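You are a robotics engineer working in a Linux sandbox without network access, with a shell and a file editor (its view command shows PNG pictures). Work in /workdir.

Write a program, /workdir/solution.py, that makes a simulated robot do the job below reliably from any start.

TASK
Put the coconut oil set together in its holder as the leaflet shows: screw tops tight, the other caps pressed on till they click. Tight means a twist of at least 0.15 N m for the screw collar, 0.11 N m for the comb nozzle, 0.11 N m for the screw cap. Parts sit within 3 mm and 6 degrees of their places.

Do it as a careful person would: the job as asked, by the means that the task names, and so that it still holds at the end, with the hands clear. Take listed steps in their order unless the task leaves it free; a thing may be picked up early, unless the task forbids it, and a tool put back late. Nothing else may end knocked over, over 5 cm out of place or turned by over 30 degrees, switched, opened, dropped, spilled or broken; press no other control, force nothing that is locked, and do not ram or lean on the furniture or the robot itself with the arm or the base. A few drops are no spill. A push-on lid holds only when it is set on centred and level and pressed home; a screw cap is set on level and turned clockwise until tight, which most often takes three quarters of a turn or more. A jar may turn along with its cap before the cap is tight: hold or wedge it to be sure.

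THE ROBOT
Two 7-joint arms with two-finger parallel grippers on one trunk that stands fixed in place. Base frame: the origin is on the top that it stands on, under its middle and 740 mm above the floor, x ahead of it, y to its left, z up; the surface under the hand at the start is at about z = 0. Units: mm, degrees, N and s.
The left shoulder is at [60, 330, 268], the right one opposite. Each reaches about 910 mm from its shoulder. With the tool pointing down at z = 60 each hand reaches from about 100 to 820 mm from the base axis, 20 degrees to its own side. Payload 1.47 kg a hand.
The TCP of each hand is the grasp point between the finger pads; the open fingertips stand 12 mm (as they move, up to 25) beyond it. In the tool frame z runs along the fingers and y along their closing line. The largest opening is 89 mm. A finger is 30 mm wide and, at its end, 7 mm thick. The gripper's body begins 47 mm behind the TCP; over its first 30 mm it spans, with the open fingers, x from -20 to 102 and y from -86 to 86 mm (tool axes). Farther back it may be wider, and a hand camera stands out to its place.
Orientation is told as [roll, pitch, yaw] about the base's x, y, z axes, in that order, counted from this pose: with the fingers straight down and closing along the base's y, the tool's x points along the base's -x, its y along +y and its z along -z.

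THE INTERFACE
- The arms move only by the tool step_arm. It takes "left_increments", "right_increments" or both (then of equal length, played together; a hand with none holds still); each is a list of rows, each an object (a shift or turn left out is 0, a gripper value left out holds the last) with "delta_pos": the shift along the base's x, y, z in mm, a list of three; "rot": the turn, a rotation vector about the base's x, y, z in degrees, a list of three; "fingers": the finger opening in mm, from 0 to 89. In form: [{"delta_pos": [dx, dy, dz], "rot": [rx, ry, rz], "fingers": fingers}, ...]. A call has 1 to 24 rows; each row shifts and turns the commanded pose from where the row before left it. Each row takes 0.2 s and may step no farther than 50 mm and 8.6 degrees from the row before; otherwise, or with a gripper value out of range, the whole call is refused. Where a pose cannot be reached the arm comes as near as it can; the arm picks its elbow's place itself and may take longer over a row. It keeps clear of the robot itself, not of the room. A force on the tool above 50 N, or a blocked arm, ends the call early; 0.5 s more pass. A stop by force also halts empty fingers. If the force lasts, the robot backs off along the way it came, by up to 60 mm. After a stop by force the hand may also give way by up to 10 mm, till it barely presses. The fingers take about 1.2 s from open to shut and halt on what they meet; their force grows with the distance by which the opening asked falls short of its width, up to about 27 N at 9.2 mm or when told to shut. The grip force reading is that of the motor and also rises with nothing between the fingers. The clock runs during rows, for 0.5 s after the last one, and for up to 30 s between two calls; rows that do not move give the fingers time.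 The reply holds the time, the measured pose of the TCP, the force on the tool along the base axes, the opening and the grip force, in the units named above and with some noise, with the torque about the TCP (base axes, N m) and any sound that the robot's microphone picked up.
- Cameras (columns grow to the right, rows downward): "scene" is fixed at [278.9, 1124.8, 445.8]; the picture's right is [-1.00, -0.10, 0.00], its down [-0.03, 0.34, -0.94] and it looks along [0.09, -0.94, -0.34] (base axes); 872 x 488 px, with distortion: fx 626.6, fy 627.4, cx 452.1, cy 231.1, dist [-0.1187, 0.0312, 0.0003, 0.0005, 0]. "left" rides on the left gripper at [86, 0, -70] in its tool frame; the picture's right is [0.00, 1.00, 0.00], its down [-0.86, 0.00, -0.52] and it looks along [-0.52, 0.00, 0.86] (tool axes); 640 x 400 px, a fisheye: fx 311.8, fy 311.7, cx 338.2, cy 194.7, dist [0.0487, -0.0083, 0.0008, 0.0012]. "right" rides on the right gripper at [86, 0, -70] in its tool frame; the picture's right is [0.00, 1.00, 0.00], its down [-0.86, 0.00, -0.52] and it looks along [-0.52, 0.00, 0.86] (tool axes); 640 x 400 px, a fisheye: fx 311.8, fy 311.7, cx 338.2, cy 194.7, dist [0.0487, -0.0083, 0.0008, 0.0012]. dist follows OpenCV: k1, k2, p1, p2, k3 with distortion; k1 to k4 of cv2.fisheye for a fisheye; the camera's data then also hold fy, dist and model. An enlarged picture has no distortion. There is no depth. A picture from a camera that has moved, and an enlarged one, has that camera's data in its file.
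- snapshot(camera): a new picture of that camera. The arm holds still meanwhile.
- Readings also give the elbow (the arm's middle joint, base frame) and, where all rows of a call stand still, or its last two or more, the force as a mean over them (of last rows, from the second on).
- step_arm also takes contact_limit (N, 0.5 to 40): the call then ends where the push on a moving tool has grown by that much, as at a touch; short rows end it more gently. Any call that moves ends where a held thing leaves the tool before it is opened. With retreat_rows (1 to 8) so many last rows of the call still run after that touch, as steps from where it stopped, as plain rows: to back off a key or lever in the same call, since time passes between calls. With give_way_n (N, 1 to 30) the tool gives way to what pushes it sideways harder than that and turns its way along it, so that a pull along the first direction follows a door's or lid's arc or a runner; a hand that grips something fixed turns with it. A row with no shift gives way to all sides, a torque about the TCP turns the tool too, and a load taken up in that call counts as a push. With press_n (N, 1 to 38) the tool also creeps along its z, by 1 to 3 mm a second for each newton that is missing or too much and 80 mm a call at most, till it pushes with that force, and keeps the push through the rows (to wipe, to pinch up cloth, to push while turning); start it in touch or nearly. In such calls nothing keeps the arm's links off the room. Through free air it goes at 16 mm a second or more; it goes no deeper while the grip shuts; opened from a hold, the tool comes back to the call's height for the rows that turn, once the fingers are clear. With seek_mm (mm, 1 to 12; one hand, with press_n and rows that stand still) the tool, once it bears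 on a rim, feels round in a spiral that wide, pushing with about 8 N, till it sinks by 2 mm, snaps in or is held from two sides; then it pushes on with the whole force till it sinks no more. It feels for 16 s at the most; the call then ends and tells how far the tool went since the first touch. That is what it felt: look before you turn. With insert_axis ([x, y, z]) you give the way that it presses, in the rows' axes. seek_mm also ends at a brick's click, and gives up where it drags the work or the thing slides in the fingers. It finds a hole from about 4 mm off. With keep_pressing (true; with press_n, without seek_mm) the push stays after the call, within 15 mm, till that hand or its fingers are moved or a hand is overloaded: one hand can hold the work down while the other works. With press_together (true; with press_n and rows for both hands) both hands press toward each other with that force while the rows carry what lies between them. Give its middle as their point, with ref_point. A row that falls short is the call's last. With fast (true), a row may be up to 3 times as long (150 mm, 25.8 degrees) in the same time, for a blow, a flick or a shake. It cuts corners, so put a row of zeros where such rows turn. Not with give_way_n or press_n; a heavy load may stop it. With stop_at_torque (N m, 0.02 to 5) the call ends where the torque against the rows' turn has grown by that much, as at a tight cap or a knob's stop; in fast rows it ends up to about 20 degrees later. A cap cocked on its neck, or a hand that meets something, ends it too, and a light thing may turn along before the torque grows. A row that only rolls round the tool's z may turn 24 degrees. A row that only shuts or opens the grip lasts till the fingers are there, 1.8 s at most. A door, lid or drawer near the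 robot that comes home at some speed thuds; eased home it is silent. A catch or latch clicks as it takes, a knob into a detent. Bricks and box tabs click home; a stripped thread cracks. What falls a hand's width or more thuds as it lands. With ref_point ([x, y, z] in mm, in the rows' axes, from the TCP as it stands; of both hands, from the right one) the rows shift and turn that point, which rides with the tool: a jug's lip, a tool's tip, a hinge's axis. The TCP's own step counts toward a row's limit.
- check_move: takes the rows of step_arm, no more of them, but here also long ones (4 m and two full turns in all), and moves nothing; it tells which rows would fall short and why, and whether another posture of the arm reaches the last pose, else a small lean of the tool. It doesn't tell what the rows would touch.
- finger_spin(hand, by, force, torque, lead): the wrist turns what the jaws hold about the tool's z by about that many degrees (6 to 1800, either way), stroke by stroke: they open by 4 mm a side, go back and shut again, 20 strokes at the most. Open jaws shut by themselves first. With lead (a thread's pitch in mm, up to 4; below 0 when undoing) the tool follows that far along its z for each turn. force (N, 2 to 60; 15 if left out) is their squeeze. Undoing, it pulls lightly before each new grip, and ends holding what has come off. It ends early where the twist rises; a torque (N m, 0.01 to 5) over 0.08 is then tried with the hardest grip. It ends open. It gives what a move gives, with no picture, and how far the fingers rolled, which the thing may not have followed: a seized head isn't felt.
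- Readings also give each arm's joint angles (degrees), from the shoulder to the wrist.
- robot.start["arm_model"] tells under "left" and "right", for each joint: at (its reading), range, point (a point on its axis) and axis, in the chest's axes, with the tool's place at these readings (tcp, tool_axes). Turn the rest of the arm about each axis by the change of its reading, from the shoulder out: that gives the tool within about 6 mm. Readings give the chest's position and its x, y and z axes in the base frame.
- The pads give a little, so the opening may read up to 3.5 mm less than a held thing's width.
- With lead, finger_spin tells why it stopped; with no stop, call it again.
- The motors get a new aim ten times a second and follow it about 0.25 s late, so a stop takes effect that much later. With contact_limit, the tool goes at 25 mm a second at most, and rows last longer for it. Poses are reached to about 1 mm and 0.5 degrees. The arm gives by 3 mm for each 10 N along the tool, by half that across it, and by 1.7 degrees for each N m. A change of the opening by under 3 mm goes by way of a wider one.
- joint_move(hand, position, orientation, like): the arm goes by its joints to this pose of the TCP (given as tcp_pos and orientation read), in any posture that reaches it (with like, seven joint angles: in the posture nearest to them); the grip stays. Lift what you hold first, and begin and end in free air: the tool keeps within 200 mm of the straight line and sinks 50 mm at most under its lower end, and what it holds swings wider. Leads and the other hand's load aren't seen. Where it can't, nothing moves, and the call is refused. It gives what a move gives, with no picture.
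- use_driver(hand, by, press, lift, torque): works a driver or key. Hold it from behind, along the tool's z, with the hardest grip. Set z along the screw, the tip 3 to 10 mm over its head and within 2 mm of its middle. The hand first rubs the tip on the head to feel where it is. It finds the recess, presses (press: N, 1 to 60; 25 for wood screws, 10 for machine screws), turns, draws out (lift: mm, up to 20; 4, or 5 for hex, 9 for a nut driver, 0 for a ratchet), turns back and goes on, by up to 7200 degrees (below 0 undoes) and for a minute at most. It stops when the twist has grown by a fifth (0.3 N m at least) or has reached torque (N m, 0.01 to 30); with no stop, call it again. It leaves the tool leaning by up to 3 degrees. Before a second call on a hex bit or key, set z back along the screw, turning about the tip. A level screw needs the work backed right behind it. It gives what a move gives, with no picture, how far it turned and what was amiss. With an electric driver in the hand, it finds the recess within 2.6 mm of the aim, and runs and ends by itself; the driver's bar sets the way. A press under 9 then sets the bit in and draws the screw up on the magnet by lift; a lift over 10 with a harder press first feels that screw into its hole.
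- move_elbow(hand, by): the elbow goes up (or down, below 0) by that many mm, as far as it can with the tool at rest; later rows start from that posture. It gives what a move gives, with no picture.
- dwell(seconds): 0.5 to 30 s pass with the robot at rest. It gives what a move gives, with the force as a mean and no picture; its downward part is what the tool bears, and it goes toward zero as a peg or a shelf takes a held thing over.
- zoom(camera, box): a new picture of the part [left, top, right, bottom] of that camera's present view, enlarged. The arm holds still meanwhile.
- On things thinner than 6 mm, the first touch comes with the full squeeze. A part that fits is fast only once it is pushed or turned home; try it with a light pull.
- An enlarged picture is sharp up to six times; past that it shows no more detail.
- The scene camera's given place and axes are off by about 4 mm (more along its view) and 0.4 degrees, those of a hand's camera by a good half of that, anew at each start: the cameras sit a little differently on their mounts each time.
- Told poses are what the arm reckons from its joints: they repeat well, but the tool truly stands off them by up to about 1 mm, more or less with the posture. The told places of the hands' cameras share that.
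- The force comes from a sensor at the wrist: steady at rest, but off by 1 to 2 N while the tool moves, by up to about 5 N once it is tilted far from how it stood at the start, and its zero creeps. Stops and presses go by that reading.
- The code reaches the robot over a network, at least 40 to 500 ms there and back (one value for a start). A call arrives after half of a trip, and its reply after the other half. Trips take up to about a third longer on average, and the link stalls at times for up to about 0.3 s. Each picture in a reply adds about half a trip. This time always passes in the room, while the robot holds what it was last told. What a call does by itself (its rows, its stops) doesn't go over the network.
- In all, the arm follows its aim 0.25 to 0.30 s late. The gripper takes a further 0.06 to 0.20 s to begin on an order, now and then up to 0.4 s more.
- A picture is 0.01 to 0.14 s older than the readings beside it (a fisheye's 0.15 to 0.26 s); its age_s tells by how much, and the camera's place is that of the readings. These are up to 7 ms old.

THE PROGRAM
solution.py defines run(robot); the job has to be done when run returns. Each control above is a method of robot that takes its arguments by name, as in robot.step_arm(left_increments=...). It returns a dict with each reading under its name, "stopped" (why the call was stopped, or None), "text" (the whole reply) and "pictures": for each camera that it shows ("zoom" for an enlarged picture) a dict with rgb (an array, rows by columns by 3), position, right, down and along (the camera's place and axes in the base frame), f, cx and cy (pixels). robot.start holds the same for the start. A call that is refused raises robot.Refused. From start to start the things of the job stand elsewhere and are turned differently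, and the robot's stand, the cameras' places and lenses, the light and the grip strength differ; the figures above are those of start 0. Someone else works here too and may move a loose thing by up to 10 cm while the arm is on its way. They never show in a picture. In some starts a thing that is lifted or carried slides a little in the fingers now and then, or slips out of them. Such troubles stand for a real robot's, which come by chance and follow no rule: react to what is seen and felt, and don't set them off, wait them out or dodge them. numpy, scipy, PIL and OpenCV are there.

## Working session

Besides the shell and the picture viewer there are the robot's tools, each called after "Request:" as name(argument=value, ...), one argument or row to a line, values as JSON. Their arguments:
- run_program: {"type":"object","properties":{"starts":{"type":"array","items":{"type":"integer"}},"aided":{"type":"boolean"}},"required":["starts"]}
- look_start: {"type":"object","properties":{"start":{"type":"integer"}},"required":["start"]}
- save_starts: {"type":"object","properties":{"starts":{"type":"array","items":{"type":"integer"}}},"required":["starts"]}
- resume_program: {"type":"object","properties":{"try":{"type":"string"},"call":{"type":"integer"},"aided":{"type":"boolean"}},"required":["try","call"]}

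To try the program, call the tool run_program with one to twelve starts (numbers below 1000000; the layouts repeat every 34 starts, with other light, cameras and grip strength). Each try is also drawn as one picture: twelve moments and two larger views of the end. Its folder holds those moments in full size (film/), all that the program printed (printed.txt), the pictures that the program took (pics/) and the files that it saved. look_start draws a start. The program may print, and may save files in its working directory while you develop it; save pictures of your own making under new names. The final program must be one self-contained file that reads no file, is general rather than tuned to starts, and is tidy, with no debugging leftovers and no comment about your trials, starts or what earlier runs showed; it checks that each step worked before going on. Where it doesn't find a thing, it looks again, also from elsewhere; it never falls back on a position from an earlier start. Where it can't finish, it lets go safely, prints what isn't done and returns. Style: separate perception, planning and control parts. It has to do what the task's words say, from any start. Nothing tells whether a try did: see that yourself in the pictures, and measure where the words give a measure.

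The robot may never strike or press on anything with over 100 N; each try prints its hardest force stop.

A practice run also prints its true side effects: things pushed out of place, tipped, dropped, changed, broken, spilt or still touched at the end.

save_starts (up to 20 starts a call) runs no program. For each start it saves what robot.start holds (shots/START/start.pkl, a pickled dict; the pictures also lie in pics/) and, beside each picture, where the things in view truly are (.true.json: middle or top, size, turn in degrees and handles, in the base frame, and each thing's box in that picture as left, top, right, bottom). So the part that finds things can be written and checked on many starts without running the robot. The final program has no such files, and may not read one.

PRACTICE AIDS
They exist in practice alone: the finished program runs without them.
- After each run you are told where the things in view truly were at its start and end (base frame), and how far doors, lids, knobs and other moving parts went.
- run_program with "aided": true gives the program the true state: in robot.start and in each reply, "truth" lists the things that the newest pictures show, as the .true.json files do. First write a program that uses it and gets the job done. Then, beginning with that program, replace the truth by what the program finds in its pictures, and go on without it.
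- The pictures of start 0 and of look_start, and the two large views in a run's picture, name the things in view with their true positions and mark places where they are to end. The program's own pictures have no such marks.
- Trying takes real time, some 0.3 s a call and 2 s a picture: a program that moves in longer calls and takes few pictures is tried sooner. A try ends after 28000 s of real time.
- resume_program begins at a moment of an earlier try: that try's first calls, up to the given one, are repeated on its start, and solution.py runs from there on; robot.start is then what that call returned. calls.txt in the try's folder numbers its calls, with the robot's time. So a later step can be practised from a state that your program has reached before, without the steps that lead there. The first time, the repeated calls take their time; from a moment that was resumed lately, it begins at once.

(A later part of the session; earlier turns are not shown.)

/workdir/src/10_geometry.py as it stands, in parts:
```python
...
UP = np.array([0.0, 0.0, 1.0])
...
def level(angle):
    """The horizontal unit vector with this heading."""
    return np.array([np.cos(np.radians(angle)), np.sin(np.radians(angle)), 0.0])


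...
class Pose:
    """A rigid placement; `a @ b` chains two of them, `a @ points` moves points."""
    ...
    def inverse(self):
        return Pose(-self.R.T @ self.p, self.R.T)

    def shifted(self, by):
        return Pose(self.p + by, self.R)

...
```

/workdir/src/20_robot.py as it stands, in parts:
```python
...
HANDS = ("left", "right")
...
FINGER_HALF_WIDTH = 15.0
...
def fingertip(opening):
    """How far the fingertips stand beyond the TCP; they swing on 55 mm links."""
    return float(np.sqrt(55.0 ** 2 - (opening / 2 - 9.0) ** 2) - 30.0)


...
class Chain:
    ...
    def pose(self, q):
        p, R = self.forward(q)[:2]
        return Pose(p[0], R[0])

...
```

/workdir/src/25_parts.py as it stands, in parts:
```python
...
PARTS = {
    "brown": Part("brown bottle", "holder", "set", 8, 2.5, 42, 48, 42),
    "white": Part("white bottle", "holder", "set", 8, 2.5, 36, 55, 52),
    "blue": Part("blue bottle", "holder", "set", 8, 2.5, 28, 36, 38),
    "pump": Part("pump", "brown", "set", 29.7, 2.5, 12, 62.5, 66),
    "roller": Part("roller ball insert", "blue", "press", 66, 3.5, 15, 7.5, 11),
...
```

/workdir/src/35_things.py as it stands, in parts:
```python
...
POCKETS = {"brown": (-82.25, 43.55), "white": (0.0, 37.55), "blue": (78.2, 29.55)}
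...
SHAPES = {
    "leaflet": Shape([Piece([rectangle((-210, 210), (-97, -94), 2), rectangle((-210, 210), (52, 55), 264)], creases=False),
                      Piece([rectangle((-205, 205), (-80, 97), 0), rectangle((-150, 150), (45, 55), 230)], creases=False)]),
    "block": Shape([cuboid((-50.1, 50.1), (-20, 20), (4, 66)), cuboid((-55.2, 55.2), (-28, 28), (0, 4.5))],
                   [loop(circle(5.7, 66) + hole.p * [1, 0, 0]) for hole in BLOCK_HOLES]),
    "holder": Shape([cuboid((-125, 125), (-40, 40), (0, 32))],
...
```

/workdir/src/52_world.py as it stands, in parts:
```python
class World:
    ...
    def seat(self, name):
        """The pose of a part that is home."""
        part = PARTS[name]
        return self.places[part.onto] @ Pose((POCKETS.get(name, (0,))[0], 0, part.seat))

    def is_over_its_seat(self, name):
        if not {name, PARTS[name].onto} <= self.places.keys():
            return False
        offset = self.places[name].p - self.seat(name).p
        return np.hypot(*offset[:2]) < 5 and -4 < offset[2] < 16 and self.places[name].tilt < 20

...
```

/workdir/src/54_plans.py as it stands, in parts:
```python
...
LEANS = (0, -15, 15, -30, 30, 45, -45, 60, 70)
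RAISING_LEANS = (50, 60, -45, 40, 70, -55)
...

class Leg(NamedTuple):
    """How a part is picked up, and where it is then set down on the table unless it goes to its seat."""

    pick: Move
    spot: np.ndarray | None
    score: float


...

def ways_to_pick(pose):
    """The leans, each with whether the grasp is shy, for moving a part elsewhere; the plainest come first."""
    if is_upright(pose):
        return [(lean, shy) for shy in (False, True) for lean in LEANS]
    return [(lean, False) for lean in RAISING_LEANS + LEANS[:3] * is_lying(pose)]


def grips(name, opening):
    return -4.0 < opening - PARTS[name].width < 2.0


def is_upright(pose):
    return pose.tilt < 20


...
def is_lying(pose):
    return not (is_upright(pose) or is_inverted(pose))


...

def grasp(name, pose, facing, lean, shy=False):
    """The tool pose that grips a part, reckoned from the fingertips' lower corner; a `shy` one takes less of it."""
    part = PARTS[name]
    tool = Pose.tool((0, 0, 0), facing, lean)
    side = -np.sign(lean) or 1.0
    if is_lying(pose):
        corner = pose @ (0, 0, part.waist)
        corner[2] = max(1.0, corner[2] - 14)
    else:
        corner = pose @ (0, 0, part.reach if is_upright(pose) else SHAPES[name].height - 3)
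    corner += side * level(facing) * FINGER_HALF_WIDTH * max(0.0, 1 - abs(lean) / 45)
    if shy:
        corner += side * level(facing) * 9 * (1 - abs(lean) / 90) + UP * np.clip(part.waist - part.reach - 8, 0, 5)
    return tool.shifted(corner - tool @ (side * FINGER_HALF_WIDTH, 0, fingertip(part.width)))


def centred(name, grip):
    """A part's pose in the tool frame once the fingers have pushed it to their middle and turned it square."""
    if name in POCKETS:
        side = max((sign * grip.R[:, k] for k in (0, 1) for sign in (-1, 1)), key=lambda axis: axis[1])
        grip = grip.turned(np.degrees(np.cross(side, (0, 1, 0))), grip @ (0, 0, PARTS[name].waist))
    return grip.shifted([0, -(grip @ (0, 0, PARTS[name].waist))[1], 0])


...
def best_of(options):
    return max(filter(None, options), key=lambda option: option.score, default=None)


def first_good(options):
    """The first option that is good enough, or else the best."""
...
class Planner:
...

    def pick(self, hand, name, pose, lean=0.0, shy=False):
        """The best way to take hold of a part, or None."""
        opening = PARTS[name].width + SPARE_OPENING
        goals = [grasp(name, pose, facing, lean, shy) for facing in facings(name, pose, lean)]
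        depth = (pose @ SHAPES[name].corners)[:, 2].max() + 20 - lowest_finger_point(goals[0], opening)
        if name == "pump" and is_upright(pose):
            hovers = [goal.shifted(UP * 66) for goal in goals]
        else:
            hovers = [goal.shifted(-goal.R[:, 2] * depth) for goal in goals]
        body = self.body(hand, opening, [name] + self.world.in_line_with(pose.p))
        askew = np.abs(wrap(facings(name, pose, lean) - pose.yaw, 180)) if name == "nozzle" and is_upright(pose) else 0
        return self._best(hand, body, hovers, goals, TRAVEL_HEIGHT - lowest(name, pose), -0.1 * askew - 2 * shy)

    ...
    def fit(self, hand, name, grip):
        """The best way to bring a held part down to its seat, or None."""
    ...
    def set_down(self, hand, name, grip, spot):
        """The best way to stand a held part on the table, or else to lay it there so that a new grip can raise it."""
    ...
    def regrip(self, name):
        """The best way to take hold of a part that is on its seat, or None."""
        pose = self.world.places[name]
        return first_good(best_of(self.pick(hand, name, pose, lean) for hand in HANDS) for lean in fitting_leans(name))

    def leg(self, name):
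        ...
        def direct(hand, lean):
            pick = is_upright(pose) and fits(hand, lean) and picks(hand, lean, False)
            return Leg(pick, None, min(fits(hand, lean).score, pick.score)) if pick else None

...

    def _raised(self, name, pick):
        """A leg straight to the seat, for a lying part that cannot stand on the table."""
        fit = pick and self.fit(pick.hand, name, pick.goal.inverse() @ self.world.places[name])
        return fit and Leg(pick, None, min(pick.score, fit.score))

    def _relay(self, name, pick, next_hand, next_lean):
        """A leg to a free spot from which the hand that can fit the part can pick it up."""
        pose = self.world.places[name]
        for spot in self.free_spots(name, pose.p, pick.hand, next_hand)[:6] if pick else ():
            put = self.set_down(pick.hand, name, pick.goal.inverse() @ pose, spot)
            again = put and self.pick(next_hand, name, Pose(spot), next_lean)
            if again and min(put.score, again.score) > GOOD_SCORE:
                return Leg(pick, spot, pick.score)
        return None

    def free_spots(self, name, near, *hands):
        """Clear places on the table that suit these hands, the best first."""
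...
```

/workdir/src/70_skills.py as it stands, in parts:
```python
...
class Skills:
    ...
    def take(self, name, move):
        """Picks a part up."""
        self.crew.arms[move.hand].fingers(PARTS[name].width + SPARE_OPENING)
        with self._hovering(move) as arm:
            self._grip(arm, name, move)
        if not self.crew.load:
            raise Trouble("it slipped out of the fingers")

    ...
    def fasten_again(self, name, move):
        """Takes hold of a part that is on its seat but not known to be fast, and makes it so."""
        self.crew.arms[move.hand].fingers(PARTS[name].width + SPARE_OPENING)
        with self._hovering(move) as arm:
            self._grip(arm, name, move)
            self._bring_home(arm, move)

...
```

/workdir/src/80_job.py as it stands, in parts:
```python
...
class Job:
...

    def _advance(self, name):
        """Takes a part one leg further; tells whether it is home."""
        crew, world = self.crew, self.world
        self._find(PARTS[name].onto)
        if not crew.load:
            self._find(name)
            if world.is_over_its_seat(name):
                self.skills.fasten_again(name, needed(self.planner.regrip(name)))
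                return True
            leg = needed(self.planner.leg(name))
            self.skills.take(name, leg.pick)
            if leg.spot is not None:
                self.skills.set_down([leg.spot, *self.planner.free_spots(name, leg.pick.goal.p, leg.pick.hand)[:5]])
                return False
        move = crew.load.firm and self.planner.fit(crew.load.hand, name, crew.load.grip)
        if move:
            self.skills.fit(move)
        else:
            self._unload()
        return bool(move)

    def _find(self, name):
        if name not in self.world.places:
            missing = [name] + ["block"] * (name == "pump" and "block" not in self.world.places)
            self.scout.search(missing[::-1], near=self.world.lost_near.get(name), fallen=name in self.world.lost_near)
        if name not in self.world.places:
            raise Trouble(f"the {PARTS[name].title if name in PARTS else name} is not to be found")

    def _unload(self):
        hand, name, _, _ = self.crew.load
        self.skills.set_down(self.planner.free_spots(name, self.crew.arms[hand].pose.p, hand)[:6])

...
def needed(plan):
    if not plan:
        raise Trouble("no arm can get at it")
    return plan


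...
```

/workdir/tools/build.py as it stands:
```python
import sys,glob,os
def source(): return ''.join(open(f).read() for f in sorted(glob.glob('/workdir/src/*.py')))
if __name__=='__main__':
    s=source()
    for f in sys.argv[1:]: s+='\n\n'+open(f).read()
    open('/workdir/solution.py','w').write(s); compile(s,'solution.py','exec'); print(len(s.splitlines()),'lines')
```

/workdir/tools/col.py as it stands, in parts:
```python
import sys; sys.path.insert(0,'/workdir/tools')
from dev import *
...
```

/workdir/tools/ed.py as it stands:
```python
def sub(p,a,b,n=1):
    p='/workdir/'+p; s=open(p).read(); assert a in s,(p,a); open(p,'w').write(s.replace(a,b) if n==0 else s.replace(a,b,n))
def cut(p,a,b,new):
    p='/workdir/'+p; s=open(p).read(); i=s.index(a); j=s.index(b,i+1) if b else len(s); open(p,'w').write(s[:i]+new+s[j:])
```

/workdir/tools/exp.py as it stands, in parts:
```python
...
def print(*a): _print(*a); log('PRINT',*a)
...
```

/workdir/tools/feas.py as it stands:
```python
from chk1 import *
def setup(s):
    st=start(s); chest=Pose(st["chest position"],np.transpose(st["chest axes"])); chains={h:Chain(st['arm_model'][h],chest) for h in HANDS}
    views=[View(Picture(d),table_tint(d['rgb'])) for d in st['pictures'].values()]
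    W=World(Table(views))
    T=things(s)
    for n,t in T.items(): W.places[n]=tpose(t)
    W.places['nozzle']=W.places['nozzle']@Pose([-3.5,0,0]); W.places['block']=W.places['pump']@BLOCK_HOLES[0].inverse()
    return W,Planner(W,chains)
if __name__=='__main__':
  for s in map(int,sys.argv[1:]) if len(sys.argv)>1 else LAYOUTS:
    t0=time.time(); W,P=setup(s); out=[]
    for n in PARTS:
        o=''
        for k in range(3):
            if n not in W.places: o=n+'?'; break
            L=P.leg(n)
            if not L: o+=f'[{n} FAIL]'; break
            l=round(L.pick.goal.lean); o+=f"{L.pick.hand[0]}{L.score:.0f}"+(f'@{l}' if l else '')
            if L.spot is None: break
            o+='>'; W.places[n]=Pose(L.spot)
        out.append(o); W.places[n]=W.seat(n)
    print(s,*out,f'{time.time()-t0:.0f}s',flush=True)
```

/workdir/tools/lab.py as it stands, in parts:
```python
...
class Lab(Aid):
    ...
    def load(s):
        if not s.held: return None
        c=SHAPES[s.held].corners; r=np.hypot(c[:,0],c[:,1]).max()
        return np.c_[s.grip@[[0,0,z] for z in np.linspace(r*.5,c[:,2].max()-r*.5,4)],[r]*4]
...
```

```bash
cd /workdir && python3 - <<'E'
import sys
sys.path.insert(0,'/workdir/tools')
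from ed import *
p='src/54_plans.py'
cut(p,'def ways_to_pick(','def grips(','''def ways_to_pick(pose):
    """The leans, each with how shy the grasp is, for moving a part elsewhere; the plainest come first."""
    if is_upright(pose):
        return [(lean, shy) for shy in (0, 1) for lean in LEANS]
    flat = [(lean, shy) for shy in (0, 1, -1) for lean in LEANS[:5]]
    return [(lean, 0) for lean in RAISING_LEANS] + flat * is_lying(pose)


''')
cut(p,'def grasp(','def centred(','''def grasp(name, pose, facing, lean, shy=0):
    """The tool pose that grips a part, reckoned from the fingertips' lower corner.

    A `shy` grasp takes less of a standing part, and takes a lying one nearer to its top (1) or its foot (-1).
    """
    part, height = PARTS[name], SHAPES[name].height
    tool = Pose.tool((0, 0, 0), facing, lean)
    side = -np.sign(lean) or 1.0
    if is_lying(pose):
        corner = pose @ (0, 0, part.waist + shy * (height / 4.5 if name in POCKETS else 6))
        corner[2] = max(1.0, corner[2] - 14)
    else:
        corner = pose @ (0, 0, part.reach if is_upright(pose) else height - 3)
        corner += shy * (side * level(facing) * 9 * (1 - abs(lean) / 90) + UP * np.clip(part.waist - part.reach - 8, 0, 5))
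    corner += side * level(facing) * FINGER_HALF_WIDTH * max(0.0, 1 - abs(lean) / 45)
    return tool.shifted(corner - tool @ (side * FINGER_HALF_WIDTH, 0, fingertip(part.width)))


''')
sub(p,'lean=0.0, shy=False):','lean=0.0, shy=0):')
sub(p,'- 2 * shy)','- 2 * abs(shy))')
sub(p,'picks(hand, lean, False)','picks(hand, lean, 0)',0)
sub(p,'''class Leg(NamedTuple):
    """How a part is picked up, and where it is then set down on the table unless it goes to its seat."""

    pick: Move''','''class Leg(NamedTuple):
    """How a part is picked up, and where it is then set down on the table unless it goes to its seat."""

    name: str
    pick: Move''')
sub(p,'return Leg(pick, None, min(fits','return Leg(name, pick, None, min(fits')
sub(p,'Leg(pick, None, min(pick.score','Leg(name, pick, None, min(pick.score')
sub(p,'Leg(pick, spot, pick.score)','Leg(name, pick, spot, pick.score)')
sub(p,'''    def _raised(''','''    def clearing(self, name):
        """A leg that takes a loose neighbour out of the way of a part, or None."""
        places = self.world.places
        apart = {other: np.linalg.norm(pose.p - places[name] @ SHAPES[name].middle) for other, pose in places.items()
                 if other in PARTS and other not in (name, "pump") and not self.world.is_over_its_seat(other)}
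        for other in sorted((other for other in apart if apart[other] < 120), key=apart.get):
            pick = first_good(best_of(self.pick(hand, other, places[other], *way) for hand in HANDS)
                              for way in ways_to_pick(places[other]))
            if pick:
                return Leg(other, pick, self.free_spots(other, pick.goal.p, pick.hand)[0], pick.score)
        return None

    def _raised(''')
p='src/80_job.py'
cut(p,'    def _advance(','    def _find(','''    def _advance(self, name):
        """Takes a part one leg further; tells whether it is home."""
        crew, planner = self.crew, self.planner
        self._find(PARTS[name].onto)
        if not crew.load:
            self._find(name)
            if self.world.is_over_its_seat(name):
                self.skills.fasten_again(name, needed(planner.regrip(name)))
                return True
            leg = needed(planner.leg(name) or planner.clearing(name))
            self.skills.take(leg.name, leg.pick)
            if leg.spot is not None:
                self.skills.set_down([leg.spot, *planner.free_spots(leg.name, leg.pick.goal.p, leg.pick.hand)[:5]])
                return False
        move = crew.load.firm and crew.load.name == name and planner.fit(crew.load.hand, name, crew.load.grip)
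        if move:
            self.skills.fit(move)
        else:
            self._unload()
        return bool(move)

''')
E
python3 tools/build.py && cat > /tmp/t6.py <<'E'
import sys,pickle; sys.path.insert(0,'/workdir/tools')
from feas import *
W,P=setup(27)
W.places={n:Pose(*v) for n,v in pickle.load(open('/tmp/w27.pkl','rb')).items()}
for k in range(6):
    t0=time.time(); L=P.leg('white') or P.clearing('white')
    print(L and (L.name,L.pick.hand,round(L.pick.goal.lean),round(L.score,1),L.spot),round(time.time()-t0,1))
    if not L or L.spot is None: break
    m=P.set_down(L.pick.hand,L.name,L.pick.goal.inverse()@W.places[L.name],L.spot)
    W.places[L.name]=m.goal@L.pick.goal.inverse()@W.places[L.name]; print('  ',W.places[L.name].p,W.places[L.name].tilt)
E
python3 /tmp/t6.py; cat tools/both.sh; tools/both.sh tools/feas.py 2>&1 | sort -n | cut -c1-150
```

```text
2450 lines
('collar', 'left', 0, np.float64(8.8), array([442.35, 493.15,   0.  ])) 0.8
   [442.35 493.15   0.  ] 0.0
('white', 'left', 30, np.float64(6.7), array([ 283.92, -154.59,    0.  ])) 1.0
   [ 283.92 -154.59   -0.08] 1.4787793334710982e-06
('white', 'right', 0, np.float64(24.6), None) 0.3
#!/bin/bash
# runs a tool on all layouts in two processes
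export OMP_NUM_THREADS=1 OPENBLAS_NUM_THREADS=1
cd /workdir
python3 "$@" 0 1 2 3 5 6 7 8 9 10 11 12 13 14 15 16 > /tmp/f1.txt 2>&1 &
python3 "$@" 17 18 19 20 21 22 23 24 25 26 27 28 29 30 31 32 33 > /tmp/f2.txt 2>&1
wait; cat /tmp/f1.txt /tmp/f2.txt
0 l25 l24 l11 l4 r21 l24 l25 l22 l25 l22 l24 4s
1 r23>l25 l24 r12 l4 r23 l25 l25 l24 r25 l25 r21>l24 5s
2 r25 r23 l12 r4 r20 r25 l25 l25 l24 r25 r25 5s
3 l25 l24 l12 l4 r23 r7@-15>l25 l22 l24 l25 l7@-15>r24 r25 7s
5 r25 l25 l12 l4 l16 r20 r4@-15>l25 l22@-15>l25 l17 r25 r10@-15>l25 9s
6 r25 l25 r11 r4 l15>r25 l24>r25 r24 l6@-15>r24 r25 r25 r25 7s
7 l25 l25 l9>r10 l4 r21 r22 r3@-15>r25 l22 r25 l25 l25 8s
8 l25 l25 l12 l4 r10 l25 r25 l23@-15>l25 l25 r22 r25 7s
9 l25 l25 l10 l4 l25 l25 r10@-15>r25 r6 l25 r25 l21 6s
10 l25 l23 l11 l4 r24>l25 l18 r25 l25 l25 l25 r4 5s
11 l25 l21 l12 l4 r23>l25 r22@-15>l25 l25 l25 l25 l19 r24@-15>l25 5s
12 r25 l22 l12 r4 r23 r24 r25 r25 l25 r24 r25 4s
13 l21>r22 l15@-15>r24 l12 r3 r25 cap? r21 l24 l23 l17@-15>l24 r21 6s
14 r24 r25 r11 r4 r25 r25 r23 r24 r25 r25 r25 3s
15 l23>r24 l4>r4 l6>r6@-15 r3 l24@-15 l-25@60>r-25 r11@-15>r25 r-1 l24 r24 r24 12s
16 l25 r10 l11 r4@-15 r25 r25 r12@-15>l25 r14 l25 l20 r23>l25 7s
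17 r24 l25 l12 r3 r13 r22 r25 l24 l25 r10@-15>l25 r18@-15>l25 7s
18 r25@-15 l10@-15>l24 r12 r4 r25 r25 r21 l22 r18 r24 r24 5s
19 l25 r22 l12 r4 r25 r25 r24@-15>r25 r10@-30>l24 r25 l21 r25 8s
20 r19 r25 l11 r4 r18 r25 l25 r24 l10@-15>r25 r25 r24 6s
21 r25 l25 r10 r4 l12 r25 l25 l25 r25 r25 r25 6s
22 l19>r20 l24>r24 l11 r4 l25 r22>l5 r6@-15>r22 l24 l25 r23 l23>r23 10s
23 r24 r24 l10>r10 l4 l14 r25 l25 l24 l25 l20 r25 6s
24 r24 r25 l11@-15>r12 r4 r25 r25 r24 r25 r12 r25 r25 5s
25 r22@-15>r23 l23 r12@-15 r4 l19 r4@-45>l16 r25 r17 r24 l19 l7 8s
26 l15>r25 l25 l12 r4 r25 r25 r25 r24 l22 r18 r25 4s
27 l24@-15>l25 l2@70>r25 r12 l4 r20 l25 l25 r11 r21 r17@-15>l13 r22>l11 11s
28 r25 r25 l12 r4 r25 r25 r21 l25 l14@-30>r25 r25 r25 6s
29 l23 l24 l12 l4 r25 r22@-15>l25 l13 l21 l25 r12@-15>l25 l24 6s
30 r24>l25 r25 l11@-15>r12 l4 l12@-15>l25 r17 l25 l25 l20 l25 r21>l24 6s
31 l25 l24 r12 r4 r25 r25 r25 r20 r15 r21 l23 6s
32 r25 l22 r11 r4 r15 r25 r25 l23 r25 l19 r25 5s
33 r25 r16@-15>r25 l10 r4 r19>l24 r24>l24 r24 l25 l25 r25 r25 7s
```

```bash
cd /workdir && python3 tools/build.py tools/dbg.py
```

```text
2534 lines
```

Request:
run_program(
  starts=[11,25,27,16,17,19,20,21],
  aided=true,
)

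```text
start 11: the program ran to its end; ended at 619 s after 368 calls; force stops 0; side effects: none; picture: runs/029_start11/film.png
truly, at the start (base frame, mm): marble bottle holder middle [361.0, 361.0, 16.0], turned -54.0 degrees; brown square bottle middle [302.0, 234.0, 44.0], turned -80.0 degrees; white square bottle middle [523.0, 372.0, 49.0], turned 84.0 degrees; blue square bottle middle [477.0, 425.0, 36.0], turned -96.0 degrees; pump middle [231.0, 40.0, 50.0], turned -135.0 degrees; screw collar middle [436.0, 126.0, 10.0], turned -37.0 degrees; pump button middle [278.0, -10.0, 8.0], turned 84.0 degrees; pump hood middle [138.0, 207.0, 17.0], turned -15.0 degrees; comb nozzle middle [297.0, 126.0, 36.0], turned -83.0 degrees; tip cap middle [683.0, 367.0, 8.0], turned 175.0 degrees; roller ball insert middle [195.0, 243.0, 10.0], turned 93.0 degrees; screw cap middle [86.0, 87.0, 15.0], turned -145.0 degrees; leaflet middle [539.0, -20.0, 133.0], turned -140.0 degrees
truly, at the end (base frame, mm): marble bottle holder middle [361.0, 361.0, 16.0], turned -54.0 degrees; brown square bottle middle [313.0, 427.0, 52.0], turned -54.0 degrees; white square bottle middle [361.0, 361.0, 57.0], turned 35.0 degrees; blue square bottle middle [408.0, 298.0, 44.0], turned -145.0 degrees; pump middle [312.0, 426.0, 79.0], turned -61.0 degrees; screw collar middle [313.0, 427.0, 95.0], turned 143.0 degrees; pump button middle [312.0, 426.0, 122.0], turned 120.0 degrees; pump hood middle [313.0, 427.0, 117.0], turned 64.0 degrees; comb nozzle middle [358.0, 362.0, 131.0], turned 157.0 degrees; tip cap middle [361.0, 361.0, 165.0], turned -175.0 degrees; roller ball insert middle [408.0, 298.0, 84.0], turned -172.0 degrees; screw cap middle [408.0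, 298.0, 83.0], turned -12.0 degrees; leaflet middle [539.0, -20.0, 133.0], turned -140.0 degrees
screw cap: it is not where it was
The set is put together.

start 25: the program ran to its end; ended at 747 s after 409 calls; force stops 0; side effects: none; picture: runs/029_start25/film.png
truly, at the start (base frame, mm): marble bottle holder middle [128.0, -94.0, 16.0], turned -97.0 degrees; brown square bottle middle [162.0, 228.0, 44.0], turned -112.0 degrees; white square bottle middle [482.0, 315.0, 49.0], turned 16.0 degrees; blue square bottle middle [288.0, 220.0, 36.0], turned -9.0 degrees; pump middle [285.0, -259.0, 50.0], turned -90.0 degrees; screw collar middle [286.0, -473.0, 10.0], turned 12.0 degrees; pump button middle [354.0, -191.0, 8.0], turned -79.0 degrees; pump hood middle [17.0, -189.0, 17.0], turned -57.0 degrees; comb nozzle middle [276.0, 124.0, 36.0], turned -118.0 degrees; tip cap middle [227.0, 157.0, 8.0], turned -17.0 degrees; roller ball insert middle [241.0, -127.0, 10.0], turned -27.0 degrees; screw cap middle [46.0, -408.0, 15.0], turned 114.0 degrees; leaflet middle [504.0, -98.0, 133.0], turned -95.0 degrees
truly, at the end (base frame, mm): marble bottle holder middle [128.0, -94.0, 16.0], turned -97.0 degrees; brown square bottle middle [138.0, -13.0, 52.0], turned -97.0 degrees; white square bottle middle [128.0, -94.0, 57.0], turned -97.0 degrees; blue square bottle middle [118.0, -171.0, 44.0], turned -9.0 degrees; pump middle [138.0, -13.0, 79.0], turned -37.0 degrees; screw collar middle [138.0, -13.0, 95.0], turned -117.0 degrees; pump button middle [138.0, -13.0, 122.0], turned 20.0 degrees; pump hood middle [138.0, -13.0, 117.0], turned 75.0 degrees; comb nozzle middle [131.0, -91.0, 131.0], turned 42.0 degrees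; tip cap middle [128.0, -94.0, 165.0], turned -13.0 degrees; roller ball insert middle [118.0, -171.0, 84.0], turned -21.0 degrees; screw cap middle [118.0, -171.0, 83.0], turned 40.0 degrees; leaflet middle [504.0, -98.0, 133.0], turned -95.0 degrees
screw cap: it is not where it was
pump hood: it came down on a rim
The set is put together.

start 27: the program ran to its end; ended at 1067 s after 569 calls; force stops 0; side effects: none; picture: runs/029_start27/film.png
truly, at the start (base frame, mm): marble bottle holder middle [349.0, 243.0, 16.0], turned -137.0 degrees; brown square bottle middle [258.0, 404.0, 44.0], turned -94.0 degrees; white square bottle middle [703.0, 301.0, 49.0], turned 34.0 degrees; blue square bottle middle [427.0, 202.0, 36.0], turned 4.0 degrees; pump middle [231.0, 40.0, 50.0], turned -135.0 degrees; screw collar middle [285.0, -88.0, 10.0], turned 63.0 degrees; pump button middle [48.0, 95.0, 8.0], turned 56.0 degrees; pump hood middle [146.0, 175.0, 17.0], turned -150.0 degrees; comb nozzle middle [326.0, 107.0, 36.0], turned -55.0 degrees; tip cap middle [223.0, 327.0, 8.0], turned 85.0 degrees; roller ball insert middle [207.0, 220.0, 10.0], turned -167.0 degrees; screw cap middle [172.0, 79.0, 15.0], turned 12.0 degrees; leaflet middle [532.0, 106.0, 133.0], turned -134.0 degrees
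truly, at the end (base frame, mm): marble bottle holder middle [349.0, 243.0, 16.0], turned -137.0 degrees; brown square bottle middle [409.0, 298.0, 52.0], turned -138.0 degrees; white square bottle middle [349.0, 244.0, 57.0], turned 43.0 degrees; blue square bottle middle [292.0, 190.0, 44.0], turned -49.0 degrees; pump middle [409.0, 298.0, 79.0], turned -112.0 degrees; screw collar middle [409.0, 298.0, 95.0], turned -104.0 degrees; pump button middle [48.0, 95.0, 8.0], turned 56.0 degrees; pump hood middle [146.0, 175.0, 17.0], turned -150.0 degrees; comb nozzle middle [325.0, 79.0, 10.0], turned 66.0 degrees; tip cap middle [223.0, 327.0, 8.0], turned 85.0 degrees; screw cap middle [292.0, 190.0, 83.0], turned 164.0 degrees; leaflet middle [532.0, 106.0, 133.0], turned -134.0 degrees
white bottle: it stands otherwise than it seemed from afar
comb nozzle: it slipped out of the fingers
comb nozzle: the comb nozzle is not to be found
comb nozzle: the comb nozzle is not to be found
comb nozzle: it is not where it was
comb nozzle: the comb nozzle is not to be found
comb nozzle: the comb nozzle is not to be found
comb nozzle: the comb nozzle is not to be found
comb nozzle: the comb nozzle is not to be found
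comb nozzle: the comb nozzle is not to be found
comb nozzle: the comb nozzle is not to be found
comb nozzle: the comb nozzle is not to be found
comb nozzle: the comb nozzle is not to be found
comb nozzle: the comb nozzle is not to be found
comb nozzle: the comb nozzle is not to be found
Not done: comb nozzle, tip cap, pump button, pump hood

start 16: the program ran to its end; ended at 918 s after 560 calls; force stops 0; side effects: none; picture: runs/029_start16/film.png
truly, at the start (base frame, mm): marble bottle holder middle [395.0, 258.0, 16.0], turned -137.0 degrees; brown square bottle middle [433.0, 142.0, 44.0], turned -67.0 degrees; white square bottle middle [208.0, 331.0, 49.0], turned -38.0 degrees; blue square bottle middle [534.0, 271.0, 36.0], turned 23.0 degrees; pump middle [160.0, -31.0, 50.0], turned -135.0 degrees; screw collar middle [-49.0, 112.0, 10.0], turned -133.0 degrees; pump button middle [163.0, -200.0, 8.0], turned 103.0 degrees; pump hood middle [164.0, 144.0, 17.0], turned 32.0 degrees; comb nozzle middle [295.0, 124.0, 36.0], turned 0.0 degrees; tip cap middle [322.0, 347.0, 8.0], turned -111.0 degrees; roller ball insert middle [274.0, -68.0, 10.0], turned -167.0 degrees; screw cap middle [354.0, 28.0, 15.0], turned 10.0 degrees; leaflet middle [525.0, -20.0, 133.0], turned -130.0 degrees
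truly, at the end (base frame, mm): marble bottle holder middle [395.0, 258.0, 16.0], turned -137.0 degrees; brown square bottle middle [455.0, 314.0, 52.0], turned -47.0 degrees; white square bottle middle [395.0, 258.0, 57.0], turned 43.0 degrees; blue square bottle middle [339.0, 205.0, 44.0], turned 133.0 degrees; pump middle [455.0, 313.0, 79.0], turned 4.0 degrees; screw collar middle [455.0, 314.0, 95.0], turned 20.0 degrees; pump button middle [455.0, 313.0, 122.0], turned 81.0 degrees; pump hood middle [455.0, 314.0, 117.0], turned 36.0 degrees; comb nozzle middle [392.0, 258.0, 131.0], turned -178.0 degrees; tip cap middle [395.0, 258.0, 165.0], turned -141.0 degrees; screw cap middle [339.0, 205.0, 83.0], turned 171.0 degrees; leaflet middle [525.0, -20.0, 133.0], turned -130.0 degrees
pump: the pump is not to be found
pump: the pump is not to be found
pump: the pump is not to be found
comb nozzle: it stands otherwise than it seemed from afar
pump button: it is not where it was
pump hood: it has slid in the fingers
pump hood: it is not where it was
The set is put together.

start 17: the program ran to its end; ended at 961 s after 476 calls; force stops 0; side effects: none; picture: runs/029_start17/film.png
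truly, at the start (base frame, mm): marble bottle holder middle [407.0, 183.0, 16.0], turned 178.0 degrees; brown square bottle middle [229.0, 251.0, 44.0], turned 6.0 degrees; white square bottle middle [519.0, 401.0, 49.0], turned 46.0 degrees; blue square bottle middle [578.0, 301.0, 36.0], turned 89.0 degrees; pump middle [160.0, -31.0, 50.0], turned -135.0 degrees; screw collar middle [329.0, -7.0, 10.0], turned 140.0 degrees; pump button middle [100.0, 53.0, 8.0], turned -90.0 degrees; pump hood middle [-11.0, 113.0, 17.0], turned -173.0 degrees; comb nozzle middle [633.0, 231.0, 36.0], turned -91.0 degrees; tip cap middle [407.0, 458.0, 8.0], turned -178.0 degrees; roller ball insert middle [167.0, 223.0, 10.0], turned 73.0 degrees; screw cap middle [89.0, 133.0, 15.0], turned -106.0 degrees; leaflet middle [491.0, -72.0, 133.0], turned -137.0 degrees
truly, at the end (base frame, mm): marble bottle holder middle [407.0, 183.0, 16.0], turned 178.0 degrees; brown square bottle middle [489.0, 180.0, 52.0], turned -2.0 degrees; white square bottle middle [406.0, 183.0, 57.0], turned -2.0 degrees; blue square bottle middle [328.0, 185.0, 44.0], turned 87.0 degrees; screw collar middle [489.0, 180.0, 95.0], turned -78.0 degrees; pump hood middle [489.0, 180.0, 117.0], turned -159.0 degrees; comb nozzle middle [408.0, 179.0, 131.0], turned -61.0 degrees; tip cap middle [406.0, 183.0, 165.0], turned 147.0 degrees; screw cap middle [328.0, 185.0, 83.0], turned 87.0 degrees; leaflet middle [491.0, -72.0, 133.0], turned -137.0 degrees
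roller ball insert: the right arm was stopped on its way
roller ball insert: it has slid in the fingers
screw cap: its place is not where it was
pump hood: it came down on a rim
The set is put together.

start 19: the program ran to its end; ended at 596 s after 355 calls; force stops 0; side effects: none; picture: runs/029_start19/film.png
truly, at the start (base frame, mm): marble bottle holder middle [325.0, -240.0, 16.0], turned -45.0 degrees; brown square bottle middle [375.0, -155.0, 44.0], turned 148.0 degrees; white square bottle middle [132.0, 133.0, 49.0], turned 1.0 degrees; blue square bottle middle [283.0, 16.0, 36.0], turned -115.0 degrees; pump middle [526.0, -335.0, 50.0], turned -45.0 degrees; screw collar middle [232.0, -389.0, 10.0], turned 140.0 degrees; pump button middle [431.0, -113.0, 8.0], turned 96.0 degrees; pump hood middle [523.0, -559.0, 17.0], turned -30.0 degrees; comb nozzle middle [116.0, -11.0, 36.0], turned -115.0 degrees; tip cap middle [171.0, -70.0, 8.0], turned 90.0 degrees; roller ball insert middle [444.0, -416.0, 10.0], turned -122.0 degrees; screw cap middle [451.0, -218.0, 15.0], turned -50.0 degrees; leaflet middle [569.0, -42.0, 133.0], turned -40.0 degrees
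truly, at the end (base frame, mm): marble bottle holder middle [325.0, -240.0, 16.0], turned -45.0 degrees; brown square bottle middle [267.0, -182.0, 52.0], turned 135.0 degrees; white square bottle middle [325.0, -240.0, 57.0], turned -45.0 degrees; blue square bottle middle [380.0, -296.0, 44.0], turned -136.0 degrees; pump middle [267.0, -183.0, 79.0], turned -22.0 degrees; screw collar middle [267.0, -182.0, 95.0], turned -57.0 degrees; pump hood middle [267.0, -182.0, 117.0], turned -2.0 degrees; comb nozzle middle [326.0, -237.0, 131.0], turned 76.0 degrees; tip cap middle [325.0, -240.0, 165.0], turned 52.0 degrees; roller ball insert middle [380.0, -296.0, 84.0], turned -108.0 degrees; screw cap middle [380.0, -296.0, 83.0], turned 85.0 degrees; leaflet middle [569.0, -42.0, 133.0], turned -40.0 degrees
comb nozzle: it stands otherwise than it seemed from afar
The set is put together.

start 20: the program ran to its end; ended at 621 s after 315 calls; force stops 0; side effects: none; picture: runs/029_start20/film.png
truly, at the start (base frame, mm): marble bottle holder middle [278.0, -142.0, 16.0], turned -116.0 degrees; brown square bottle middle [104.0, 71.0, 44.0], turned 129.0 degrees; white square bottle middle [191.0, -32.0, 49.0], turned -140.0 degrees; blue square bottle middle [214.0, 115.0, 36.0], turned -37.0 degrees; pump middle [526.0, -335.0, 50.0], turned -45.0 degrees; screw collar middle [409.0, -262.0, 10.0], turned 170.0 degrees; pump button middle [561.0, -508.0, 8.0], turned -79.0 degrees; pump hood middle [498.0, -404.0, 17.0], turned 69.0 degrees; comb nozzle middle [403.0, -328.0, 36.0], turned 129.0 degrees; tip cap middle [100.0, -28.0, 8.0], turned 77.0 degrees; roller ball insert middle [452.0, -307.0, 10.0], turned 86.0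 degrees; screw cap middle [339.0, -456.0, 15.0], turned 178.0 degrees; leaflet middle [550.0, -20.0, 133.0], turned -54.0 degrees
truly, at the end (base frame, mm): marble bottle holder middle [278.0, -142.0, 16.0], turned -116.0 degrees; brown square bottle middle [315.0, -69.0, 52.0], turned 153.0 degrees; white square bottle middle [278.0, -142.0, 57.0], turned -116.0 degrees; blue square bottle middle [243.0, -212.0, 44.0], turned -118.0 degrees; pump middle [314.0, -69.0, 79.0], turned -4.0 degrees; screw collar middle [315.0, -69.0, 95.0], turned -43.0 degrees; pump button middle [314.0, -69.0, 122.0], turned -16.0 degrees; pump hood middle [315.0, -69.0, 117.0], turned 76.0 degrees; comb nozzle middle [282.0, -142.0, 131.0], turned 5.0 degrees; tip cap middle [278.0, -142.0, 165.0], turned -19.0 degrees; roller ball insert middle [243.0, -212.0, 84.0], turned 103.0 degrees; screw cap middle [243.0, -212.0, 83.0], turned 21.0 degrees; leaflet middle [550.0, -20.0, 133.0], turned -54.0 degrees
The set is put together.

start 21: the program ran to its end; ended at 723 s after 398 calls; force stops 0; side effects: none; picture: runs/029_start21/film.png
truly, at the start (base frame, mm): marble bottle holder middle [241.0, -183.0, 16.0], turned 137.0 degrees; brown square bottle middle [271.0, -77.0, 44.0], turned 76.0 degrees; white square bottle middle [162.0, 72.0, 49.0], turned 148.0 degrees; blue square bottle middle [90.0, 79.0, 36.0], turned -132.0 degrees; pump middle [455.0, -264.0, 50.0], turned -45.0 degrees; screw collar middle [427.0, -173.0, 10.0], turned 117.0 degrees; pump button middle [294.0, -461.0, 8.0], turned 60.0 degrees; pump hood middle [403.0, -309.0, 17.0], turned -18.0 degrees; comb nozzle middle [216.0, 20.0, 36.0], turned -31.0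 degrees; tip cap middle [322.0, -116.0, 8.0], turned -1.0 degrees; roller ball insert middle [331.0, -313.0, 10.0], turned -30.0 degrees; screw cap middle [556.0, -343.0, 15.0], turned 109.0 degrees; leaflet middle [524.0, -38.0, 133.0], turned -41.0 degrees
truly, at the end (base frame, mm): marble bottle holder middle [241.0, -183.0, 16.0], turned 137.0 degrees; brown square bottle middle [300.0, -239.0, 52.0], turned 47.0 degrees; white square bottle middle [241.0, -183.0, 57.0], turned 136.0 degrees; blue square bottle middle [184.0, -129.0, 44.0], turned -135.0 degrees; pump middle [300.0, -239.0, 79.0], turned -51.0 degrees; screw collar middle [300.0, -239.0, 95.0], turned -146.0 degrees; pump button middle [300.0, -239.0, 122.0], turned 106.0 degrees; pump hood middle [300.0, -239.0, 117.0], turned -46.0 degrees; comb nozzle middle [242.0, -179.0, 131.0], turned 69.0 degrees; tip cap middle [241.0, -183.0, 165.0], turned -5.0 degrees; screw cap middle [184.0, -129.0, 83.0], turned -19.0 degrees; leaflet middle [524.0, -38.0, 133.0], turned -41.0 degrees
blue bottle: the right arm was stopped on its way
blue bottle: the left arm finds no way
screw collar: it is not where it was
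The set is put together.
```

```bash
cd /workdir && cat tools/sum.sh; for s in 25 17; do echo == $s; n=$(grep -n "PRINT pump hood: it came" runs/029_start$s/log.txt | head -1 | cut -d: -f1); sed -n "$((n-24)),$((n+12))p" runs/029_start$s/log.txt | grep -v " line<_peck" | sed 's/STOP stopped in row/S/; s/: the force on.*//; s/ o\[[^]]*\]//' | cut -c1-170; done
```

```text
#!/bin/bash
awk '/^[0-9]+ /{n=$1} /TRUTH|PRINT|REFUSED|END|thud|crack|STOP|Trace/&&!/_lower|roll</{print n": "$0}' /workdir/runs/$1/log.txt | sed -E 's/ o\[[^]]*\]//; s/ +/ /g; s/\[ /[/g; s/ \]/]/g' | cut -c1-${W:-170}
== 25
375 698s joint l joints<_reach<travel p[139.  -11.5 179.6] F[ 0.  -0.1 -0.1] Mz -0.01 w 26.4 dq 2
376 699s step_ l line<_hovering<__enter__ p[139.  -11.9 179.9] F[-0.2  0.  -0.1] Mz -0.01 w 26.4
377 0s zoom l look<_take_aim<fit pic63
   fit hood in_hand<_take_aim<fit sup 0.87/225 d[-0.3  0.   0. ] r[0. 0. 0.] true[-0.3  0.1  0.7]
   fit hood in_hand<_take_aim<fit sup 0.91/225 d[-0.6  0.  -0.3] r[0. 0. 0.] true[-0.5  0.1  0.4]
   fit collar track<_take_aim<fit sup 0.74/190 d[-0.1 -0.2  0. ] r[0. 0. 0.] true[ 0.2  0.5 -0.5]
378 701s step_ l line<_insert<_bring_home p[139.  -12.  169.4] F[-0.1 -0.1  0.1] Mz 0.00 w 26.4 miss[ 0.5  0.3 32.2]
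379 704s step_ l _lower<_peck_in<_insert p[138.6 -13.  142.6] F[ 0.   0.1 -0.1] Mz -0.01 w 26.4 miss[ 0.1 -0.7  5.4] S 12 (left hand)
381 707s step_ l _lower<_peck_in<_insert p[138.8 -11.7 142.8] F[0.  0.1 0.7] Mz 0.00 w 26.4 miss[0.3 0.6 5.6] S 6 (left hand)
383 710s step_ l _lower<_peck_in<_insert p[138.5 -13.3 142.7] F[-0.2  0.   0.7] Mz 0.00 w 26.4 miss[-0.  -1.   5.5] S 5 (left hand)
385 713s step_ l _lower<_peck_in<_insert p[138.3 -11.4 142.8] F[0.1 0.  0.5] Mz 0.00 w 26.4 miss[-0.1  0.9  5.6] S 5 (left hand)
387 716s step_ l _lower<_peck_in<_insert p[139.7 -11.4 142.6] F[-0.2  0.5  0.5] Mz -0.01 w 26.4 miss[1.2 0.9 5.4] S 6 (left hand)
389 719s step_ l _lower<_peck_in<_insert p[136.9 -13.5 142.7] F[-0.3  0.2  0.6] Mz 0.00 w 26.4 miss[-1.6 -1.2  5.5] S 6 (left hand)
391 722s step_ l _lower<_peck_in<_insert p[139.3 -14.1 142.8] F[-0.2  0.1  0.6] Mz -0.01 w 26.4 miss[ 0.8 -1.8  5.6] S 6 (left hand)
393 725s step_ l _lower<_peck_in<_insert p[138.1 -10.5 142.6] F[-0.2 -0.3  0.5] Mz 0.00 w 26.4 miss[-0.4  1.8  5.4] S 6 (left hand)
395 728s step_ l _hovering<__exit__<fit p[138.2  -9.7 180. ] F[0.2 0.  0.1] Mz 0.00 w 26.4
PRINT pump hood: it came down on a rim
396 729s joint l joints<_reach<travel p[138.6 -11.9 179.6] F[0.1 0.  0. ] Mz 0.00 w 26.4 dq 4
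397 730s step_ l line<_hovering<__enter__ p[138.6 -11.8 179.6] F[0.  0.1 0. ] Mz 0.00 w 26.4
398 0s zoom l look<_take_aim<fit pic64
   fit hood in_hand<_take_aim<fit sup 0.86/225 d[0. 0. 0.] r[0. 0. 0.] true[-0.4 -0.3  0.4]
   fit hood in_hand<_take_aim<fit sup 0.90/225 d[-0.2 -0.  -0.3] r[0. 0. 0.] true[-0.7 -0.3  0.1]
   fit collar track<_take_aim<fit sup 0.73/192 d[ 0.4 -0.2  0. ] r[0. 0. 0.] true[-0.4  0.5 -0.5]
399 732s step_ l line<_insert<_bring_home p[138.7 -13.1 169.1] F[ 0.   0.  -0.1] Mz 0.00 w 26.4 miss[ 0.3 -0.5 31.9]
400 736s step_ l _lower<_peck_in<_insert p[138.7 -12.8 138.3] F[-0.2  0.3  0.7] Mz 0.01 w 26.4 miss[ 0.3 -0.1  1.1] S 14 (left hand)
401 737s step_ l bear<_press<_bring_home p[137.8 -12.7 138. ] F[0.3 0.4 9.3] Mz 0.01 w 26.4 miss[-0.4 -0.   0.8]
402 738s step_ l bear<_press<_bring_home p[138.1 -12.7 136.9] F[ 1.1 -0.7 10.2] Mz 0.00 w 26.4 miss[-0.3 -0.1 -0.3] HEARD snap
403 740s step_ l bear<_release<_bring_home p[137.8 -12.7 137. ] F[0.7 0.2 2.6] Mz 0.01 w 26.4 miss[-0.5  0.  -0.2]
404 741s step_ l fingers<_release<_bring_home p[137.9 -12.6 136.8] F[0.1 0.1 0.6] Mz 0.01 w 38.4
== 17
439 895s joint l joints<_reach<travel p[488.9 181.4 180.6] F[ 0.3  0.4 -0.6] Mz 0.01 w 25.9 dq 13
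440 896s step_ l line<_hovering<__enter__ p[488.5 180.7 180.5] F[ 0.3  0.2 -0.3] Mz 0.00 w 25.9
441 0s zoom l look<_take_aim<fit pic63
   fit hood in_hand<_take_aim<fit sup 0.72/212 d[-0.1 -0.2  0. ] r[0. 0. 0.] true[-0.4  0.4  0.2]
   fit hood in_hand<_take_aim<fit sup 0.80/213 d[-0.5 -0.1 -0.4] r[0. 0. 0.] true[-0.8  0.4 -0.2]
   fit collar track<_take_aim<fit sup 0.61/196 d[0.4 0.1 0. ] r[0. 0. 0.] true[-0.4 -0.  -0.5]
442 899s step_ l line<_insert<_bring_home p[488.8 180.6 169.5] F[ 0.3  0.3 -0.3] Mz 0.02 w 25.9 miss[ 0.4  0.3 32.2]
443 903s step_ l _lower<_peck_in<_insert p[489.3 180.2 142.9] F[0.  0.2 0.6] Mz 0.00 w 25.9 miss[ 0.9 -0.1  5.6] S 12 (left hand)
445 906s step_ l _lower<_peck_in<_insert p[488.4 180.5 142.7] F[-0.1  0.3  0.3] Mz 0.00 w 25.9 miss[-0.2  0.4  5.4] S 6 (left hand)
447 910s step_ l _lower<_peck_in<_insert p[489.4 179.8 142.7] F[0.3 0.3 0.2] Mz -0.01 w 25.9 miss[ 1.  -0.5  5.4] S 6 (left hand)
449 914s step_ l _lower<_peck_in<_insert p[487.2 180.4 142.8] F[-0.3  0.2  0.5] Mz 0.01 w 25.9 miss[-1.2  0.1  5.5] S 7 (left hand)
451 917s step_ l _lower<_peck_in<_insert p[489.1 182.1 142.7] F[0.1 0.4 0.5] Mz 0.01 w 25.9 miss[0.7 1.8 5.4] S 6 (left hand)
453 921s step_ l _lower<_peck_in<_insert p[488.  178.8 142.7] F[0.1 0.6 0.1] Mz 0.00 w 25.9 miss[-0.6 -1.5  5.4] S 5 (left hand)
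455 924s step_ l _lower<_peck_in<_insert p[490.7 180.2 142.7] F[0.1 0.3 0.3] Mz 0.01 w 25.9 miss[ 2.1 -0.1  5.4] S 6 (left hand)
457 928s step_ l _lower<_peck_in<_insert p[486.5 180.9 142.7] F[0.  0.1 0.3] Mz 0.02 w 25.9 miss[-2.2  0.5  5.4] S 7 (left hand)
459 931s step_ l _hovering<__exit__<fit p[486.5 181.1 180.2] F[ 0.1  0.2 -0.5] Mz 0.00 w 25.9
PRINT pump hood: it came down on a rim
460 933s joint l joints<_reach<travel p[488.4 180.7 180.9] F[ 0.4  0.3 -0.5] Mz 0.00 w 25.9 dq 12
461 934s step_ l line<_hovering<__enter__ p[488.4 180.6 181. ] F[ 0.3  0.4 -0.5] Mz 0.01 w 25.9
462 0s zoom l look<_take_aim<fit pic64
   fit hood in_hand<_take_aim<fit sup 0.74/213 d[-0.  0.  0.] r[0. 0. 0.] true[-0.4  0.3  0.7]
   fit hood in_hand<_take_aim<fit sup 0.81/213 d[-0.4  0.1 -0.4] r[0. 0. 0.] true[-0.8  0.4  0.3]
   fit collar track<_take_aim<fit sup 0.60/195 d[-0.2 -0.3  0. ] r[0. 0. 0.] true[-0.7 -0.3 -0.5]
463 937s step_ l line<_insert<_bring_home p[488.6 180.4 169.2] F[ 0.5 -0.1 -0.1] Mz 0.01 w 25.9 miss[ 0.6  0.3 31.9]
464 941s step_ l _lower<_peck_in<_insert p[488.7 180.5 142.8] F[ 0.3  0.4 -0.1] Mz 0.01 w 25.9 miss[0.8 0.4 5.5] S 12 (left hand)
466 944s step_ l _lower<_peck_in<_insert p[488.3 179.5 142.9] F[0.  0.2 0.6] Mz 0.00 w 25.9 miss[-0.1 -0.6  5.6] S 6 (left hand)
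468 948s step_ l _lower<_peck_in<_insert p[489.8 180.2 138.3] F[-0.4  0.3  0.2] Mz 0.01 w 25.9 miss[1.4 0.1 1. ] S 8 (left hand)
```

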